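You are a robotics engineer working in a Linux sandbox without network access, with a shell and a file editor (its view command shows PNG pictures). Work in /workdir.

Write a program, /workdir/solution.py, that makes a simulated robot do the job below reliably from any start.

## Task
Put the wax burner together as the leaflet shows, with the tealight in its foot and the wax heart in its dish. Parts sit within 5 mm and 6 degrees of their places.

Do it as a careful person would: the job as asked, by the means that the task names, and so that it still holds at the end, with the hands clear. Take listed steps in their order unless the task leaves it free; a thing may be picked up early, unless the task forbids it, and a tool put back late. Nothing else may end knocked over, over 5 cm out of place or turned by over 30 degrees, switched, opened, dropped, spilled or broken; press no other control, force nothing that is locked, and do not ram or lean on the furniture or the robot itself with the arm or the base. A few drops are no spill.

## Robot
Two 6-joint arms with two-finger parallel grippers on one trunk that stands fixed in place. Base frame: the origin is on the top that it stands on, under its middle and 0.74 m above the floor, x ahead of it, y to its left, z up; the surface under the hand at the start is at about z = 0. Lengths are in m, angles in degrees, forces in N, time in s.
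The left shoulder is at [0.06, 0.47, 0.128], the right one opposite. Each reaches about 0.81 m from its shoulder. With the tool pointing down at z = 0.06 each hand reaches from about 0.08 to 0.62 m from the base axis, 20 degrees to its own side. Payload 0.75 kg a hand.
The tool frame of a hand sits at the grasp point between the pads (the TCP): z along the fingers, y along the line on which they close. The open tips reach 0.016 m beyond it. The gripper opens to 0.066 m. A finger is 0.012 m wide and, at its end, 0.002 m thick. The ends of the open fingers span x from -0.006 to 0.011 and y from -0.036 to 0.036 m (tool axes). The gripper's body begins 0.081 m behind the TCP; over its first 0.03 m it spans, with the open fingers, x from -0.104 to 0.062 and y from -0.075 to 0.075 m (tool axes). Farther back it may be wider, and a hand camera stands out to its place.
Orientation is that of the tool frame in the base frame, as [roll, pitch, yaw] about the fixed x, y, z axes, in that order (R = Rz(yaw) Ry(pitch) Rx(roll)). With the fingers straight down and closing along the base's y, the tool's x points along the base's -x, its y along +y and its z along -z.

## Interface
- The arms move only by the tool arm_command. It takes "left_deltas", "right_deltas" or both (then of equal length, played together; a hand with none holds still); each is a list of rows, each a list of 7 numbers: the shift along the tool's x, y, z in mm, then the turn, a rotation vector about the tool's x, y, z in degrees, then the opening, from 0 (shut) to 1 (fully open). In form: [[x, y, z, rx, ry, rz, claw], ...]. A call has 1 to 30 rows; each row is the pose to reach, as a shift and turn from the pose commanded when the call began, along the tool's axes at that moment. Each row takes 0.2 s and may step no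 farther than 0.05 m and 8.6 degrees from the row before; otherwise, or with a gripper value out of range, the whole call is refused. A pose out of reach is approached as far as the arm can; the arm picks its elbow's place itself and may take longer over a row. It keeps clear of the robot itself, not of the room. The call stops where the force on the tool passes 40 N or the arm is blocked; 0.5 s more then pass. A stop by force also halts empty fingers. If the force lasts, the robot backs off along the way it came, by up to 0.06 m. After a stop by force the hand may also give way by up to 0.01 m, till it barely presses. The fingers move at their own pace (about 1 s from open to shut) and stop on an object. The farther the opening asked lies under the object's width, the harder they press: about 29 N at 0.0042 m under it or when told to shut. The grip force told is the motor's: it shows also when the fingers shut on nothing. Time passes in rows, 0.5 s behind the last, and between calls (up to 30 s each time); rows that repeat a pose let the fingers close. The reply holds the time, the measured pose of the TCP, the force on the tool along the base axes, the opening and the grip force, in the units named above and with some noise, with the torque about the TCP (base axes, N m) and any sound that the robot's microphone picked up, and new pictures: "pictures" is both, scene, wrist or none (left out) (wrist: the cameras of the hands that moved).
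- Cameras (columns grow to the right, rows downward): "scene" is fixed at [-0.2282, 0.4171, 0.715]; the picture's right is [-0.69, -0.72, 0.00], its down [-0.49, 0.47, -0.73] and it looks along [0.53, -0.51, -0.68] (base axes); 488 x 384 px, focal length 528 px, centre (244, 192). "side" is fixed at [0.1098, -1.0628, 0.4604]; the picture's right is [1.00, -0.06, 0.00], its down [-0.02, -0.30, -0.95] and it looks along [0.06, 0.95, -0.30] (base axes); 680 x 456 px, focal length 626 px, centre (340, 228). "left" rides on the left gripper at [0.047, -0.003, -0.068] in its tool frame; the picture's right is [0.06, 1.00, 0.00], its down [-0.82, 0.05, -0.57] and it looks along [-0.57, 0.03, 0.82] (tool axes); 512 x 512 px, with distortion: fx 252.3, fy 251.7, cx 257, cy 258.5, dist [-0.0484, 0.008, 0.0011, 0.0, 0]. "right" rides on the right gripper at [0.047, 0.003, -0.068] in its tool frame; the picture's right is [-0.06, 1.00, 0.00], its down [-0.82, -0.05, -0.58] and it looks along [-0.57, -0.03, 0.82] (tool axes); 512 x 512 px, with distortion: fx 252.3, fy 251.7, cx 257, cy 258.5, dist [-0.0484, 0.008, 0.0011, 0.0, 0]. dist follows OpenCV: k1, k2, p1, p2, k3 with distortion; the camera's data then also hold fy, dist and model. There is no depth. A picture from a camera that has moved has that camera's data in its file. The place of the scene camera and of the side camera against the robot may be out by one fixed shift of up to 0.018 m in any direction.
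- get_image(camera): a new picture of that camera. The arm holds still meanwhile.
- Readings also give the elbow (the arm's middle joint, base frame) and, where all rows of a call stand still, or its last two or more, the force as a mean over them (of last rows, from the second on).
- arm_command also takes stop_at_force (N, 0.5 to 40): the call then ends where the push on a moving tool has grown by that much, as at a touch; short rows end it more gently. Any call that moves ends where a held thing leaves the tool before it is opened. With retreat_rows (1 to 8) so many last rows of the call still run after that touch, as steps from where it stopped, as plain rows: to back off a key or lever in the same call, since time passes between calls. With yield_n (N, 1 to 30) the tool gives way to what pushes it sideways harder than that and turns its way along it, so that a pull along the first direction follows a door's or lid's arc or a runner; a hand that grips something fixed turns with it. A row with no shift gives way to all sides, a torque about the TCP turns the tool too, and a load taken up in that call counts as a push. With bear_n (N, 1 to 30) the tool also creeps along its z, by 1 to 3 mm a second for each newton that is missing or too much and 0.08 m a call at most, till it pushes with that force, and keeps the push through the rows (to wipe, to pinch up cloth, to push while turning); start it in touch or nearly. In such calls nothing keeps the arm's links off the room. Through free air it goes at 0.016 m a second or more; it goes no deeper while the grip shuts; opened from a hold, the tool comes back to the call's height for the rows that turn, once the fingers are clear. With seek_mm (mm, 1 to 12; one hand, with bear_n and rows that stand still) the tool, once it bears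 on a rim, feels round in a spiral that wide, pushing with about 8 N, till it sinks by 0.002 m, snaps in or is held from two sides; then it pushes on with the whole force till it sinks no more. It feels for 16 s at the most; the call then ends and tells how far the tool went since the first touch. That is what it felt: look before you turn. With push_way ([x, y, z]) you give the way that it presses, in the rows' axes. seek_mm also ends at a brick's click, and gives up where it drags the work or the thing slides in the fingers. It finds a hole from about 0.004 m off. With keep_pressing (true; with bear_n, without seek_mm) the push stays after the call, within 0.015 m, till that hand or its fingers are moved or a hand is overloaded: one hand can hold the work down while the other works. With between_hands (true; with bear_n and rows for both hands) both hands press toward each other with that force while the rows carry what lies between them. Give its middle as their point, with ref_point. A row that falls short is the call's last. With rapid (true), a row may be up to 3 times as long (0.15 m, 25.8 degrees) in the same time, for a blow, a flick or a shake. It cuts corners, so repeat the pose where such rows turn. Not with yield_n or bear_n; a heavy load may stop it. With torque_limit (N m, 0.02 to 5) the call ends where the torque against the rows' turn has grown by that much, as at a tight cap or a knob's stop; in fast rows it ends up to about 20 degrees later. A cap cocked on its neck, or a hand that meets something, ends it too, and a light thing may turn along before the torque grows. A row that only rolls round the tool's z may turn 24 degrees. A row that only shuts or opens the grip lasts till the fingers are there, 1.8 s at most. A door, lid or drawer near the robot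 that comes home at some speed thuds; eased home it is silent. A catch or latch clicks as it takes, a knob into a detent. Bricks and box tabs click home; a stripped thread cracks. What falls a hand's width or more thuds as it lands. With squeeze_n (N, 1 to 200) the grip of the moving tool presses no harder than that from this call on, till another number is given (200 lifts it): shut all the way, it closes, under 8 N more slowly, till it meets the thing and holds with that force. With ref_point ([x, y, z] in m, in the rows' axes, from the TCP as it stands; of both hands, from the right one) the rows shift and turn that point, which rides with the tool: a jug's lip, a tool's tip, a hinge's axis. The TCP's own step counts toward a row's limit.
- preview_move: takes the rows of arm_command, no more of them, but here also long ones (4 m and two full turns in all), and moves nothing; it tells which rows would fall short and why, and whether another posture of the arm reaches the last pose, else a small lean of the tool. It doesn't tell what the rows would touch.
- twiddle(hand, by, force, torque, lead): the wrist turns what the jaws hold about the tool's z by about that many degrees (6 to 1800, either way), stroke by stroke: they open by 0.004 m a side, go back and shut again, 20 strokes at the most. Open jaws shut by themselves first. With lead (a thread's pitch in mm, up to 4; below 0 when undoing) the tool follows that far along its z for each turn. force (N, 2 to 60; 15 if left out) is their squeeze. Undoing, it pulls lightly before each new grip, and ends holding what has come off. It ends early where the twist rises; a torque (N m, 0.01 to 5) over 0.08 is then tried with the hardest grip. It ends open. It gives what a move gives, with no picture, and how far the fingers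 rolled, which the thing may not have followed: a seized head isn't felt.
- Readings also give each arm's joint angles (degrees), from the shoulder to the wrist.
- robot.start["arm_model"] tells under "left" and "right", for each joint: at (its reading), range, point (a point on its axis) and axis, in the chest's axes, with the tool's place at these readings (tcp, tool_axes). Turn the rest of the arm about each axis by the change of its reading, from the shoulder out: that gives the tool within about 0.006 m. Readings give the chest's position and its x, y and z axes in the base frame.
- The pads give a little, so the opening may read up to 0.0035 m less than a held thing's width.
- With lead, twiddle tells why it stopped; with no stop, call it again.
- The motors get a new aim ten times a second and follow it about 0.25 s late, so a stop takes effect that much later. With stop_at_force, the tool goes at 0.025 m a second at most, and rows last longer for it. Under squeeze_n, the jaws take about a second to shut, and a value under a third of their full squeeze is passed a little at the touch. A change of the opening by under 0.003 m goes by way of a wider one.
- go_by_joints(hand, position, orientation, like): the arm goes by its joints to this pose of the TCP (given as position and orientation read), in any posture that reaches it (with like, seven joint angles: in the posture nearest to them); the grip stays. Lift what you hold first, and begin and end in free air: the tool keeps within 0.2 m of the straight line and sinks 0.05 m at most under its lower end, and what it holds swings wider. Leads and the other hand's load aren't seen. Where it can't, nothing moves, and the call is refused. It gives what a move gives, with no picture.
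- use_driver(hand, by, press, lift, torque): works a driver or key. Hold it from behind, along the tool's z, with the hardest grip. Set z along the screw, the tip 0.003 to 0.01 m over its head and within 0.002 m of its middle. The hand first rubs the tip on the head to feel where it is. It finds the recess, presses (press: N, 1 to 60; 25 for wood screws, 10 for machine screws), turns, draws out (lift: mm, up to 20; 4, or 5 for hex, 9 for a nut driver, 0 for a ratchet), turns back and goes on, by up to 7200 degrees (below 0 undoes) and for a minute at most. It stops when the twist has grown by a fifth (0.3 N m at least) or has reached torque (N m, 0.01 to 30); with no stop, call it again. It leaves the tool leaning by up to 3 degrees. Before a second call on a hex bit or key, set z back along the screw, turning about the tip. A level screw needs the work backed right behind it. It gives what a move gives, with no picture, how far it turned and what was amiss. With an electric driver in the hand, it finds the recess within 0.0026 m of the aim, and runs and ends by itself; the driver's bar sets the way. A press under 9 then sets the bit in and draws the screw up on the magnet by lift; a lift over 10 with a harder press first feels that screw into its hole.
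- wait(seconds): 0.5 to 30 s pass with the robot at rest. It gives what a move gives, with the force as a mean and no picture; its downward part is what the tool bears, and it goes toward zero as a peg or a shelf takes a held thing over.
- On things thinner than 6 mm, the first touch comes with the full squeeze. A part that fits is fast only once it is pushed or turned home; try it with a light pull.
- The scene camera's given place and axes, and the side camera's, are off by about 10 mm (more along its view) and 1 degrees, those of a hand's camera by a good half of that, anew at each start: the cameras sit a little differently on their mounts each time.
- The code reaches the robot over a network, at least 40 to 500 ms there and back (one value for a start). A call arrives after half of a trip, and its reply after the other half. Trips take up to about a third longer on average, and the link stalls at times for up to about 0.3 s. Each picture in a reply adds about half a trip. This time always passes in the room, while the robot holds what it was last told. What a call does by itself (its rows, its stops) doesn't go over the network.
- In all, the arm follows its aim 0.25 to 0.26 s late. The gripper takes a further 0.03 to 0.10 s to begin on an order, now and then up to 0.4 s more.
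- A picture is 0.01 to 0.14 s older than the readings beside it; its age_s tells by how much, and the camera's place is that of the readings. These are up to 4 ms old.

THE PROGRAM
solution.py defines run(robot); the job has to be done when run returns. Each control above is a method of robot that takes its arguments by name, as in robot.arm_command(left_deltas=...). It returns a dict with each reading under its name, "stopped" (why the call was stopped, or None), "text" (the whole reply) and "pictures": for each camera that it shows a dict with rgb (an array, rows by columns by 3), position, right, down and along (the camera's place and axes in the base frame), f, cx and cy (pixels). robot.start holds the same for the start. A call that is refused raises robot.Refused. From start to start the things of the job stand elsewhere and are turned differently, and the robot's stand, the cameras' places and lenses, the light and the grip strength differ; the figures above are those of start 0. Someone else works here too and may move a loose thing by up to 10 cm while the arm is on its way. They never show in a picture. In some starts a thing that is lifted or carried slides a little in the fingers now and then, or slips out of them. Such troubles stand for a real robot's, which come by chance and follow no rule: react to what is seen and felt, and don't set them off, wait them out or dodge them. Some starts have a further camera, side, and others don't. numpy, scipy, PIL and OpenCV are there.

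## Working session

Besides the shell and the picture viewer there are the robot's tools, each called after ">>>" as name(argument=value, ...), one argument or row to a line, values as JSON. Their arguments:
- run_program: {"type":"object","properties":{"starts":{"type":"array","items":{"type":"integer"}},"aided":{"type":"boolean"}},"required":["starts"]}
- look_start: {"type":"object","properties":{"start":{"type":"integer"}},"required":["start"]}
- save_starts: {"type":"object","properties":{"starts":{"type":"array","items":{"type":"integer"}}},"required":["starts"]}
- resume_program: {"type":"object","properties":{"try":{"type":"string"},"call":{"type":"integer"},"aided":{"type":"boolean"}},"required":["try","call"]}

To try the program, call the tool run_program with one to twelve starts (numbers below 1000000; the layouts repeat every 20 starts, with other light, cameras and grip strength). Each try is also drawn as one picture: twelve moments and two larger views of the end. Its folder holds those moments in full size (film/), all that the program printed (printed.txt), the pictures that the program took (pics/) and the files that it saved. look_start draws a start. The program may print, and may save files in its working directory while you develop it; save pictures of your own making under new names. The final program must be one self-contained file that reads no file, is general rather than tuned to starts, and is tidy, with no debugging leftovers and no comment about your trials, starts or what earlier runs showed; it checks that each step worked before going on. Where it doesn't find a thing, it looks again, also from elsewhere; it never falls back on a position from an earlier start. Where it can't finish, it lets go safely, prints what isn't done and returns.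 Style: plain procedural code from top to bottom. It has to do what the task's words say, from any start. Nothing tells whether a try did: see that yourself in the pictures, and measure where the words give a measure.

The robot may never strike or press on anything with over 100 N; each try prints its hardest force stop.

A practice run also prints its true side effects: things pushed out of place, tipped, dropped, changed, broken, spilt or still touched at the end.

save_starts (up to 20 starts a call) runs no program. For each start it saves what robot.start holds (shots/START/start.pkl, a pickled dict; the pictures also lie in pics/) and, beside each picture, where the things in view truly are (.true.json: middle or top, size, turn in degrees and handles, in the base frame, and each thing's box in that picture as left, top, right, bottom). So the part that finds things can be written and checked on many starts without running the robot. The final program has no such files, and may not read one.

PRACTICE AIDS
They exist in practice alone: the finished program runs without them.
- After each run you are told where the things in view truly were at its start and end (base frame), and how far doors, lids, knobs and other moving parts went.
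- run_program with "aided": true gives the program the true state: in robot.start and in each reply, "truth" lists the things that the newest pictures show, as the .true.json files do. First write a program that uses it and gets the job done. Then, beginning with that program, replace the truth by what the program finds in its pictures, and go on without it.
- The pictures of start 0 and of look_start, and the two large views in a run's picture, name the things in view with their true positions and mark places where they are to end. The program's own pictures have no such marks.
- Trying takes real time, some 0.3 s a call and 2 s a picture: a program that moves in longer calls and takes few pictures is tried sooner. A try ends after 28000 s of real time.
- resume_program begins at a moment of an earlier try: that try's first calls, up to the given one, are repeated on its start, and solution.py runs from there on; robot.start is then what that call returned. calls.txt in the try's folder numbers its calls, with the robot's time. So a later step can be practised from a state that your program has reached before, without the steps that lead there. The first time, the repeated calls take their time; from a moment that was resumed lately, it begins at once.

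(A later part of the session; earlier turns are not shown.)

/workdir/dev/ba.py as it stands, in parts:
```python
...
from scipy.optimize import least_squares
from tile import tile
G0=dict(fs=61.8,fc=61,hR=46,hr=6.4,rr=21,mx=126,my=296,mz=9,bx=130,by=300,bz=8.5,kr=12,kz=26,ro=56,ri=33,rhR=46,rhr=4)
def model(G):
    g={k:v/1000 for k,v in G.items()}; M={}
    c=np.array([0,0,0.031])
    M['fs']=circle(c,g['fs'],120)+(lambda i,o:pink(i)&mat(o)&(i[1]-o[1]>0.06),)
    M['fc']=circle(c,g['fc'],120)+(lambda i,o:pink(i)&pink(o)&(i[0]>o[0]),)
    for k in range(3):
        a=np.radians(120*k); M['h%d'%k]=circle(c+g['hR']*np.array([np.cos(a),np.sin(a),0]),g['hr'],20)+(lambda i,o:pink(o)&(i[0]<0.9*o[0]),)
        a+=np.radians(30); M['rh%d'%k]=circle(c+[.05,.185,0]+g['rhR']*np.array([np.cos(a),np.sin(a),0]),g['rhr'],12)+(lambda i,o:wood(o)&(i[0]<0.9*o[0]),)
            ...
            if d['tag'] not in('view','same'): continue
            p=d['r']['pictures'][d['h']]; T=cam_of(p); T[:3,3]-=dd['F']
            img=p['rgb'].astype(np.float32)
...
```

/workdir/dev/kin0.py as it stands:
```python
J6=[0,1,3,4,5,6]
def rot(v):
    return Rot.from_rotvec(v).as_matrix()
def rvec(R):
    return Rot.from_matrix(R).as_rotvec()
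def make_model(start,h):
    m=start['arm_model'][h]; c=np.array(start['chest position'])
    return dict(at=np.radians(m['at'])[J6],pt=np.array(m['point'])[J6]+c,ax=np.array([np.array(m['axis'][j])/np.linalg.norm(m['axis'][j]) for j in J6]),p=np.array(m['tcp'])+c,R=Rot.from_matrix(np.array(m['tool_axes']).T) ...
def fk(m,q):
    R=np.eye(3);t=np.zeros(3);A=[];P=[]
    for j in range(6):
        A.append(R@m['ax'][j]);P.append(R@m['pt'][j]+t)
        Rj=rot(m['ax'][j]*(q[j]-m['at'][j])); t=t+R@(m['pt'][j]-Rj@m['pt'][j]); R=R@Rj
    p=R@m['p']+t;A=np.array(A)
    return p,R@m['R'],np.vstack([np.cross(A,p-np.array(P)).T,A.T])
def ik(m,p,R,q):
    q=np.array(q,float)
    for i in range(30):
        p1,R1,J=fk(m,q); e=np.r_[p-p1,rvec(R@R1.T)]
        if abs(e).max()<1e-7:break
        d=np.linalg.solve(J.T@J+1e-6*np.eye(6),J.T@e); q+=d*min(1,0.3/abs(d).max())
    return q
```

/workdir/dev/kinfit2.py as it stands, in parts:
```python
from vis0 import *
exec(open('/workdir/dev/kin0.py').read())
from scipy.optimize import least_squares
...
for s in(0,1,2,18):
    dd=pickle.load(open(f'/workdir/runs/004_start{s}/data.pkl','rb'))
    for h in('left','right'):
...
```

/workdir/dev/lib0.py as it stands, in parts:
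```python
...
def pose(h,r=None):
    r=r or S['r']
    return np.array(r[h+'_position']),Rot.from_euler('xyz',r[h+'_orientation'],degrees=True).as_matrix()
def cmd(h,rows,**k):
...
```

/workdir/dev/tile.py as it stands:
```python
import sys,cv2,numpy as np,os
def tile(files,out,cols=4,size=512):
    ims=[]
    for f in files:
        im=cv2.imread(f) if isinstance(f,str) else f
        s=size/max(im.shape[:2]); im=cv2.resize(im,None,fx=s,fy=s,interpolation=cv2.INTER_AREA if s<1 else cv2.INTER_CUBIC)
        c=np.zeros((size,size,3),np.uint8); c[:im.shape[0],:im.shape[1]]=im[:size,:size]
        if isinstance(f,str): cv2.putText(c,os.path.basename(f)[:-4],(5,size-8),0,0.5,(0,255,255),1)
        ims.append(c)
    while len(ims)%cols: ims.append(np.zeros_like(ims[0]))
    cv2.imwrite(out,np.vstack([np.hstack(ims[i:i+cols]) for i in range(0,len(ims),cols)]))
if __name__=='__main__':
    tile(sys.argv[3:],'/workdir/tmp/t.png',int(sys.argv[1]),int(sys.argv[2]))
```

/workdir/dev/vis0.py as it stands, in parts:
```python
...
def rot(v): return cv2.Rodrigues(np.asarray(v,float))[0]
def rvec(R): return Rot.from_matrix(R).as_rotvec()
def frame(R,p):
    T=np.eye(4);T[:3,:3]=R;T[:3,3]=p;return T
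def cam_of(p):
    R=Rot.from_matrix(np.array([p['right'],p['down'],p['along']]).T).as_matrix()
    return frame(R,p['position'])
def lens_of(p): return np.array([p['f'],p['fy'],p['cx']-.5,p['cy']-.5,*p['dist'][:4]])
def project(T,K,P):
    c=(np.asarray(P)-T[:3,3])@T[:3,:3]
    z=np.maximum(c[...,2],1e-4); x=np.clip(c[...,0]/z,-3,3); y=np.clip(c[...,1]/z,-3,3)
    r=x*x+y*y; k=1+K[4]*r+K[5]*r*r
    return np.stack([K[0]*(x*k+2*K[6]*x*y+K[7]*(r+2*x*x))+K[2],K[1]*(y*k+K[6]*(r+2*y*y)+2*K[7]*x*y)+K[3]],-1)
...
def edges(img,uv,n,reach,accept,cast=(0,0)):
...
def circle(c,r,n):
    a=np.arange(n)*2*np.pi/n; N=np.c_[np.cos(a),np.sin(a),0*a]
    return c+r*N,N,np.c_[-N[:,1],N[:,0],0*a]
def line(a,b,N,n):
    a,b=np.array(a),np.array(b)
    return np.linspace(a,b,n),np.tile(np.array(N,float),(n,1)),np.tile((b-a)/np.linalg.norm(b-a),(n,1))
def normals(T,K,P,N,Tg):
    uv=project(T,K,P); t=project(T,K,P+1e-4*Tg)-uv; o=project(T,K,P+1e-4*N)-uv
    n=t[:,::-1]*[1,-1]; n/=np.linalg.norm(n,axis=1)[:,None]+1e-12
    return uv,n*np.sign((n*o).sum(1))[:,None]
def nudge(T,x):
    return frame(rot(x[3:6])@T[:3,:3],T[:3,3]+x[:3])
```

View /workdir/tmp/t.png

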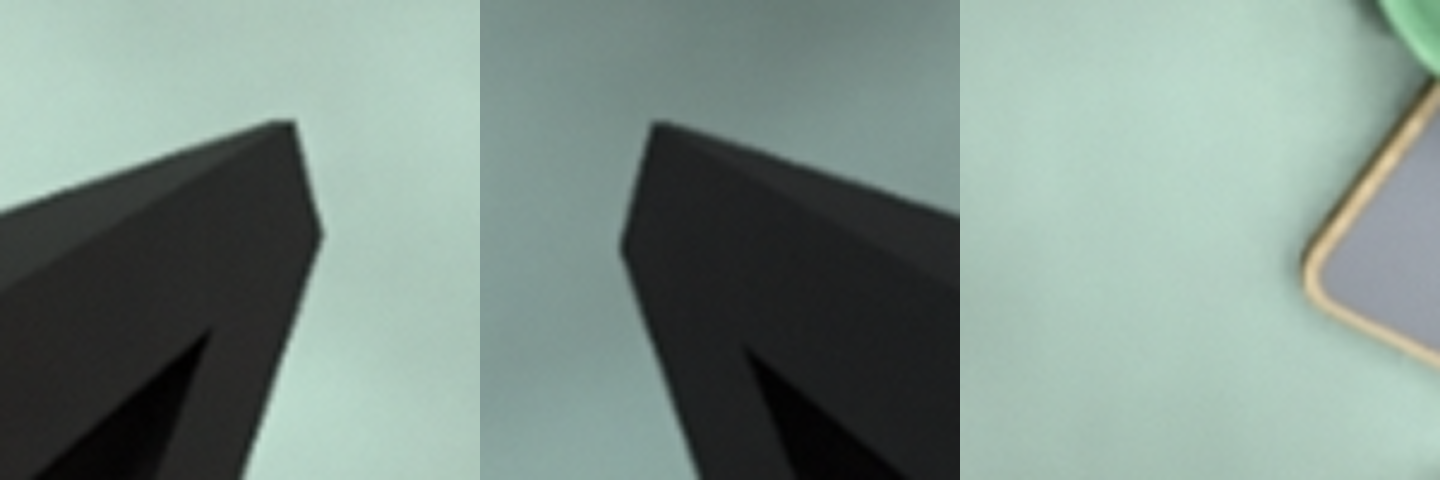

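```bash
cd /workdir; export OMP_NUM_THREADS=1
cat > dev/fing.py <<'E'
from vis0 import *
exec(open('/workdir/dev/kin0.py').read())
from scipy.optimize import least_squares
np.set_printoptions(suppress=True,linewidth=200,precision=2)
MN={(0,'left'):[1.66,-2.57,-3.91,.25,.21],(0,'right'):[1.31,-.05,-2,-.23,.45],(1,'left'):[-6.42,3.7,8.28,-.1,.36],(1,'right'):[-3.4,-4.68,1.66,-.08,-.19],(2,'left'):[14.5,-9.8,-16.2,-.27,-.36],(2,'right'):[6.28,-1.14,-7.11,-.33,-.11],(18,'left'):[.42,8.02,6.31,-.19,-.03],(18,'right'):[6.61,0,-4.01,.45,.31]}
def fmodel(g,w):
    xa,xb,xc,yc,t,yd,dw,xd=g/1000; L=[]
    for s in(1,-1):
        y=w/2+dw
        A=np.array([xa,s*y,.016]);B=np.array([xb,s*y,.016]);C=np.array([xc,s*(y+yc),-.02]);E=np.array([xa,s*(y+t),.016]);D=np.array([xd,s*(y+yd),-.01])
        for a,b,N,n,u in((A,B,[0,-s,0],8,.15),(B,C,[0,-s,0],16,.05),(E,D,[0,0,1],16,.08)):
            L.append(line(a+(b-a)*u,b-(b-a)*u,N,n))
    return [np.vstack(x) for x in zip(*L)]
g=np.array([6,-6,-10,0,2,17,0,9.]);cams=[]
acc=lambda i,o:(i[0]<75)&(o[0]>i[0]+25)
for s in(0,1,2,18):
    dd=pickle.load(open(f'/workdir/runs/004_start{s}/data.pkl','rb'))
    for h in('left','right'):
        m=make_model(dd['start'],h); ds=[d for d in dd['D'] if d['h']==h and d['tag'] in('claw','park')]
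        X=[]
        for d in dd['D']:
            if d['h']==h and d['tag']:
                r=d['r'];X.append(np.linalg.inv(frame(Rot.from_euler('xyz',r[h+'_orientation'],degrees=True).as_matrix(),r[h+'_position']))@cam_of(r['pictures'][h]))
        X0=frame(Rot.from_matrix([x[:3,:3] for x in X]).mean().as_matrix(),np.mean([x[:3,3] for x in X],0))
        if s<2: print(X0[:3,3]*1000,X0[:3,2]*100,X0[:3,0]*100,np.std([x[:3,3] for x in X],0)*1000,np.degrees(np.std([rvec(X0[:3,:3].T@x[:3,:3]) for x in X],0)),[d['r'][h+'_gripper_width'] for d in ds])
        pr=np.r_[np.array(MN[s,h][:3])/1000,np.radians(MN[s,h][3:]),0]
        cams.append(dict(X0=X0,pr=pr,x=pr.copy(),K=lens_of(ds[0]['r']['pictures'][h]),v=[(d['r']['pictures'][h]['rgb'].astype(np.float32),d['r'][h+'_gripper_width']) for d in ds if d['r'][h+'_gripper_width']>0.005]))
for reach in(14,10,6,3,2):
    for c in cams:
        c['O']=[]
        for img,w in c['v']:
            uv,n=normals(nudge(c['X0'],c['x']),c['K'],*fmodel(g,w)); hit,ok=edges(img,uv,n,reach,acc); c['O'].append((ok,hit[ok],n[ok]))
    def res(x,pri=1):
        r=[]
        for i,c in enumerate(cams):
            y=x[8+6*i:][:6]; T=nudge(c['X0'],y)
            for (img,w),(ok,hit,n) in zip(c['v'],c['O']): r.append(((project(T,c['K'],fmodel(x[:8],w)[0][ok])-hit)*n).sum(1))
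            if pri: r.append((y-c['pr'])*[300,100,0,100,100,20])
        return np.concatenate(r)
    x=least_squares(res,np.r_[g,np.ravel([c['x'] for c in cams])],loss='cauchy',f_scale=reach/4,max_nfev=5,x_scale='jac').x
    g=x[:8]
    for i,c in enumerate(cams): c['x']=x[8+6*i:][:6]
    print(g,np.median(abs(res(x,0))),len(res(x,0)))
for c in cams: print(c['x'][:3]*1000,np.degrees(c['x'][3:]),(c['x']-c['pr'])[:3]*1000,np.degrees((c['x']-c['pr'])[3:]))
E
python3 dev/fing.py
cat > dev/lag.py <<'E'
from vis0 import *
exec(open('/workdir/dev/kin0.py').read())
np.set_printoptions(suppress=True,linewidth=200,precision=2)
for s in(0,1,2,18):
    dd=pickle.load(open(f'/workdir/runs/004_start{s}/data.pkl','rb'))
    for h in('left','right'):
        m=make_model(dd['start'],h); E=[];Sg=[]
        for d in dd['D']:
            if d['h']==h and d['tag']=='view':
                q=np.radians(d['r'][h+'_joint angles'])[J6]; qc=ik(m,*d['c'],q)
                (p0,R0),(p1,R1)=d['c0'],d['c']; qp=ik(m,p0+(p1-p0)*.7,rot(rvec(R1@R0.T)*.7)@R0,q)
                E.append(np.degrees(q-qc)); Sg.append(np.clip(np.degrees(qc-qp)/0.5,-1,1))
        E=np.array(E);Sg=np.array(Sg); c=np.array([np.polyfit(Sg[:,j],E[:,j],1) for j in range(6)])
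        print(s,h,dd['start'][h+'_orientation'],'lag',-c[:,0],'bias',c[:,1],'sd',(E-Sg*c[:,0]-c[:,1]).std(0))
E
python3 dev/lag.py| sed 's/  */ /g'
```

```text
[ 47.14  -3.09 -67.76] [-57.41   3.44  81.81] [ 5.94 99.82 -0.04] [0.2  0.22 0.15] [0.03 0.03 0.03] [0.0661, 0.0501, 0.0329, 0.02, 0.0103, 0.0, 0.0659]
[ 47.38   2.93 -66.95] [-57.43  -3.48  81.79] [-6.02 99.82  0.02] [0.21 0.31 0.12] [0.03 0.03 0.03] [0.0663, 0.05, 0.033, 0.0198, 0.0099, 0.0, 0.066]
[ 46.89  -2.85 -67.95] [-57.43   3.46  81.79] [ 6.05 99.82  0.03] [0.18 0.19 0.14] [0.03 0.03 0.03] [0.0659, 0.0501, 0.0329, 0.0201, 0.01, 0.0, 0.0655]
[ 47.32   2.85 -67.39] [-57.35  -3.4   81.85] [-5.9  99.83  0.02] [0.23 0.25 0.19] [0.03 0.05 0.03] [0.0659, 0.0501, 0.0332, 0.0198, 0.0099, 0.0, 0.0658]
[  6.  -6. -10.   0.   2.  17.   0.   9.] 6.199627123722854 3772
[ 7.5  -5.98 -9.99  0.01  8.92 19.84  0.    9.59] 2.960136304786518 3402
[  6.76  -2.67 -11.25   1.97   5.62  19.87   0.13  10.59] 0.7759823786792546 3057
[  7.98  -2.79 -17.62   4.43  -0.02  13.78  -0.04  11.98] 0.4409167426303924 3364
[  7.98  -2.79 -17.62   4.43  -0.02  13.78  -0.04  11.98] 0.45192927121723947 3266
[ 0.7  -2.28 -4.53] [ 0.26 -0.17 -0.11] [-0.96  0.29 -0.62] [ 0.01 -0.38 -0.11]
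[ 0.19  0.64 -3.78] [-0.53 -0.08 -0.51] [-1.12  0.69 -1.78] [-0.3  -0.53 -0.51]
[-7.14  4.13  7.37] [-0.41 -0.16  0.29] [-0.72  0.43 -0.91] [-0.31 -0.52  0.29]
[-4.44 -4.    1.95] [-0.03 -0.71 -0.73] [-1.04  0.68  0.29] [ 0.05 -0.52 -0.73]
[ 13.42  -9.9  -17.34] [-0.   -0.64  0.27] [-1.08 -0.1  -1.14] [ 0.27 -0.28  0.27]
[ 5.66 -1.1  -9.28] [-0.53 -0.45  0.62] [-0.62  0.04 -2.17] [-0.2  -0.34  0.62]
[36.69  8.25  5.54] [-0.52  1.82  0.52] [36.27  0.23 -0.77] [-0.33  1.85  0.52]
[ 6.13 -0.62 -5.48] [ 0.83 -0.18  0.21] [-0.48 -0.62 -1.47] [ 0.38 -0.49  0.21]
0 left [179.4, -0.5, 179.9] lag [0.15 0.63 0.35 0.19 0.23 0.17] bias [-0.04 0.67 -0.14 0. 0.7 -0.18] sd [0.17 0.32 0.47 0.12 0.31 0.27]
0 right [-179.3, -0.5, -179.7] lag [0.04 0.61 0.33 0.21 0.15 0.15] bias [ 0.03 0.35 -0.28 -0.12 1.06 -0.24] sd [0.14 0.32 0.42 0.19 0.27 0.28]
1 left [179.5, -0.6, 179.9] lag [0.17 0.55 0.32 0.14 0.15 0.2 ] bias [ 0.06 0.65 -0.29 -0.11 0.8 -0.02] sd [0.12 0.25 0.19 0.18 0.19 0.2 ]
1 right [-179.3, -0.5, -179.7] lag [0.09 0.57 0.31 0.25 0.17 0.25] bias [-0. 0.35 -0.6 -0.05 1.31 -0.28] sd [0.14 0.42 0.45 0.19 0.22 0.3 ]
2 left [179.7, -0.7, -180.0] lag [0.12 0.51 0.4 0.19 0.22 0.19] bias [-0.01 0.64 -0.17 -0.01 0.68 -0.07] sd [0.17 0.25 0.1 0.18 0.13 0.24]
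2 right [-179.4, -0.4, -179.8] lag [0.07 0.62 0.33 0.11 0.23 0.2 ] bias [-0.07 0.2 -0.09 0.05 0.78 -0.28] sd [0.1 0.43 0.45 0.17 0.25 0.24]
18 left [179.3, -0.6, 179.7] lag [0.1 0.68 0.24 0.17 0.16 0.23] bias [ 0.01 0.85 -0.66 0.04 1.3 -0.33] sd [0.13 0.38 0.45 0.17 0.29 0.26]
18 right [-179.3, -0.6, -179.7] lag [0.15 0.61 0.47 0.24 0.26 0.18] bias [-0.08 0.23 -0.17 0.15 0.89 -0.47] sd [0.14 0.2 0.29 0.23 0.24 0.33]
```

```bash
cd /workdir; export OMP_NUM_THREADS=1; python3 - <<'E'
s=open('dev/fing.py').read()
s=s.replace("g=np.array([6,-6,-10,0,2,17,0,9.])","g=np.array([8.5,-2.5,-12,4,2,15,0,12.])").replace("if s<2: print","if 0: print").replace("in(14,10,6,3,2)","in(10,10,6,4,3,2,2)").replace("loss='cauchy',f_scale=reach/4,max_nfev=5,x_scale='jac'","loss='soft_l1',f_scale=reach/4,max_nfev=12,x_scale=np.r_[np.ones(8),np.ones(48)*1e-3]")
s+='''
from tile import tile
ims=[]
for c,k in((cams[0],0),(cams[4],0),(cams[3],3)):
    img,w=c['v'][k]; im=cv2.resize(img[...,::-1].astype(np.uint8),None,fx=3,fy=3,interpolation=cv2.INTER_CUBIC)
    for u in project(nudge(c['X0'],c['x']),c['K'],fmodel(g,w)[0]): cv2.circle(im,tuple((u*3+1).round().astype(int)),2,(0,0,255),-1)
    ims.append(im[400:1400,268:1268])
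tile(ims,'/workdir/tmp/t.png',3,600)
'''
open('dev/fing.py','w').write(s)
E
python3 dev/fing.py
```

```text
[  8.92  -1.42 -14.36   3.72   1.34  13.54  -0.04  13.85] 0.15870033024195493 3789
[  8.75  -1.35 -14.46   3.69   1.28  13.5   -0.03  13.69] 0.15496674094397428 3806
[  8.7   -1.32 -14.36   3.65   1.47  13.31  -0.03  13.77] 0.1375566336169232 3792
[  8.68  -1.31 -14.35   3.64   1.52  13.25  -0.03  13.79] 0.13279810183522012 3784
[  8.67  -1.3  -14.36   3.65   1.56  13.22  -0.04  13.81] 0.13118455891755273 3771
[  8.65  -1.29 -14.37   3.66   1.61  13.21  -0.04  13.81] 0.1303095648977156 3757
[  8.65  -1.29 -14.37   3.66   1.61  13.21  -0.04  13.81] 0.13075195535681972 3757
[ 1.64 -2.34 -4.15] [ 0.15  0.2  -0.06] [-0.02  0.23 -0.24] [-0.1  -0.01 -0.06]
[ 1.29  1.45 -3.74] [-0.19  0.44 -0.18] [-0.02  1.5  -1.74] [ 0.04 -0.01 -0.18]
[-5.87  4.49  7.27] [-0.16  0.34  0.33] [ 0.55  0.79 -1.01] [-0.06 -0.02  0.33]
[-3.19 -3.82  1.6 ] [ 0.02 -0.26 -0.65] [ 0.21  0.86 -0.06] [ 0.1  -0.07 -0.65]
[ 14.16 -10.6  -16.86] [-0.29 -0.37 -0.06] [-0.34 -0.8  -0.66] [-0.02 -0.01 -0.06]
[ 6.23 -0.49 -8.25] [-0.17 -0.09  0.69] [-0.05  0.65 -1.14] [0.16 0.02 0.69]
[-0.14  7.61  6.42] [-0.23 -0.04 -0.28] [-0.56 -0.41  0.11] [-0.04 -0.01 -0.28]
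[ 6.85 -1.09 -5.61] [0.6  0.35 0.14] [ 0.24 -1.09 -1.6 ] [0.15 0.04 0.14]
```

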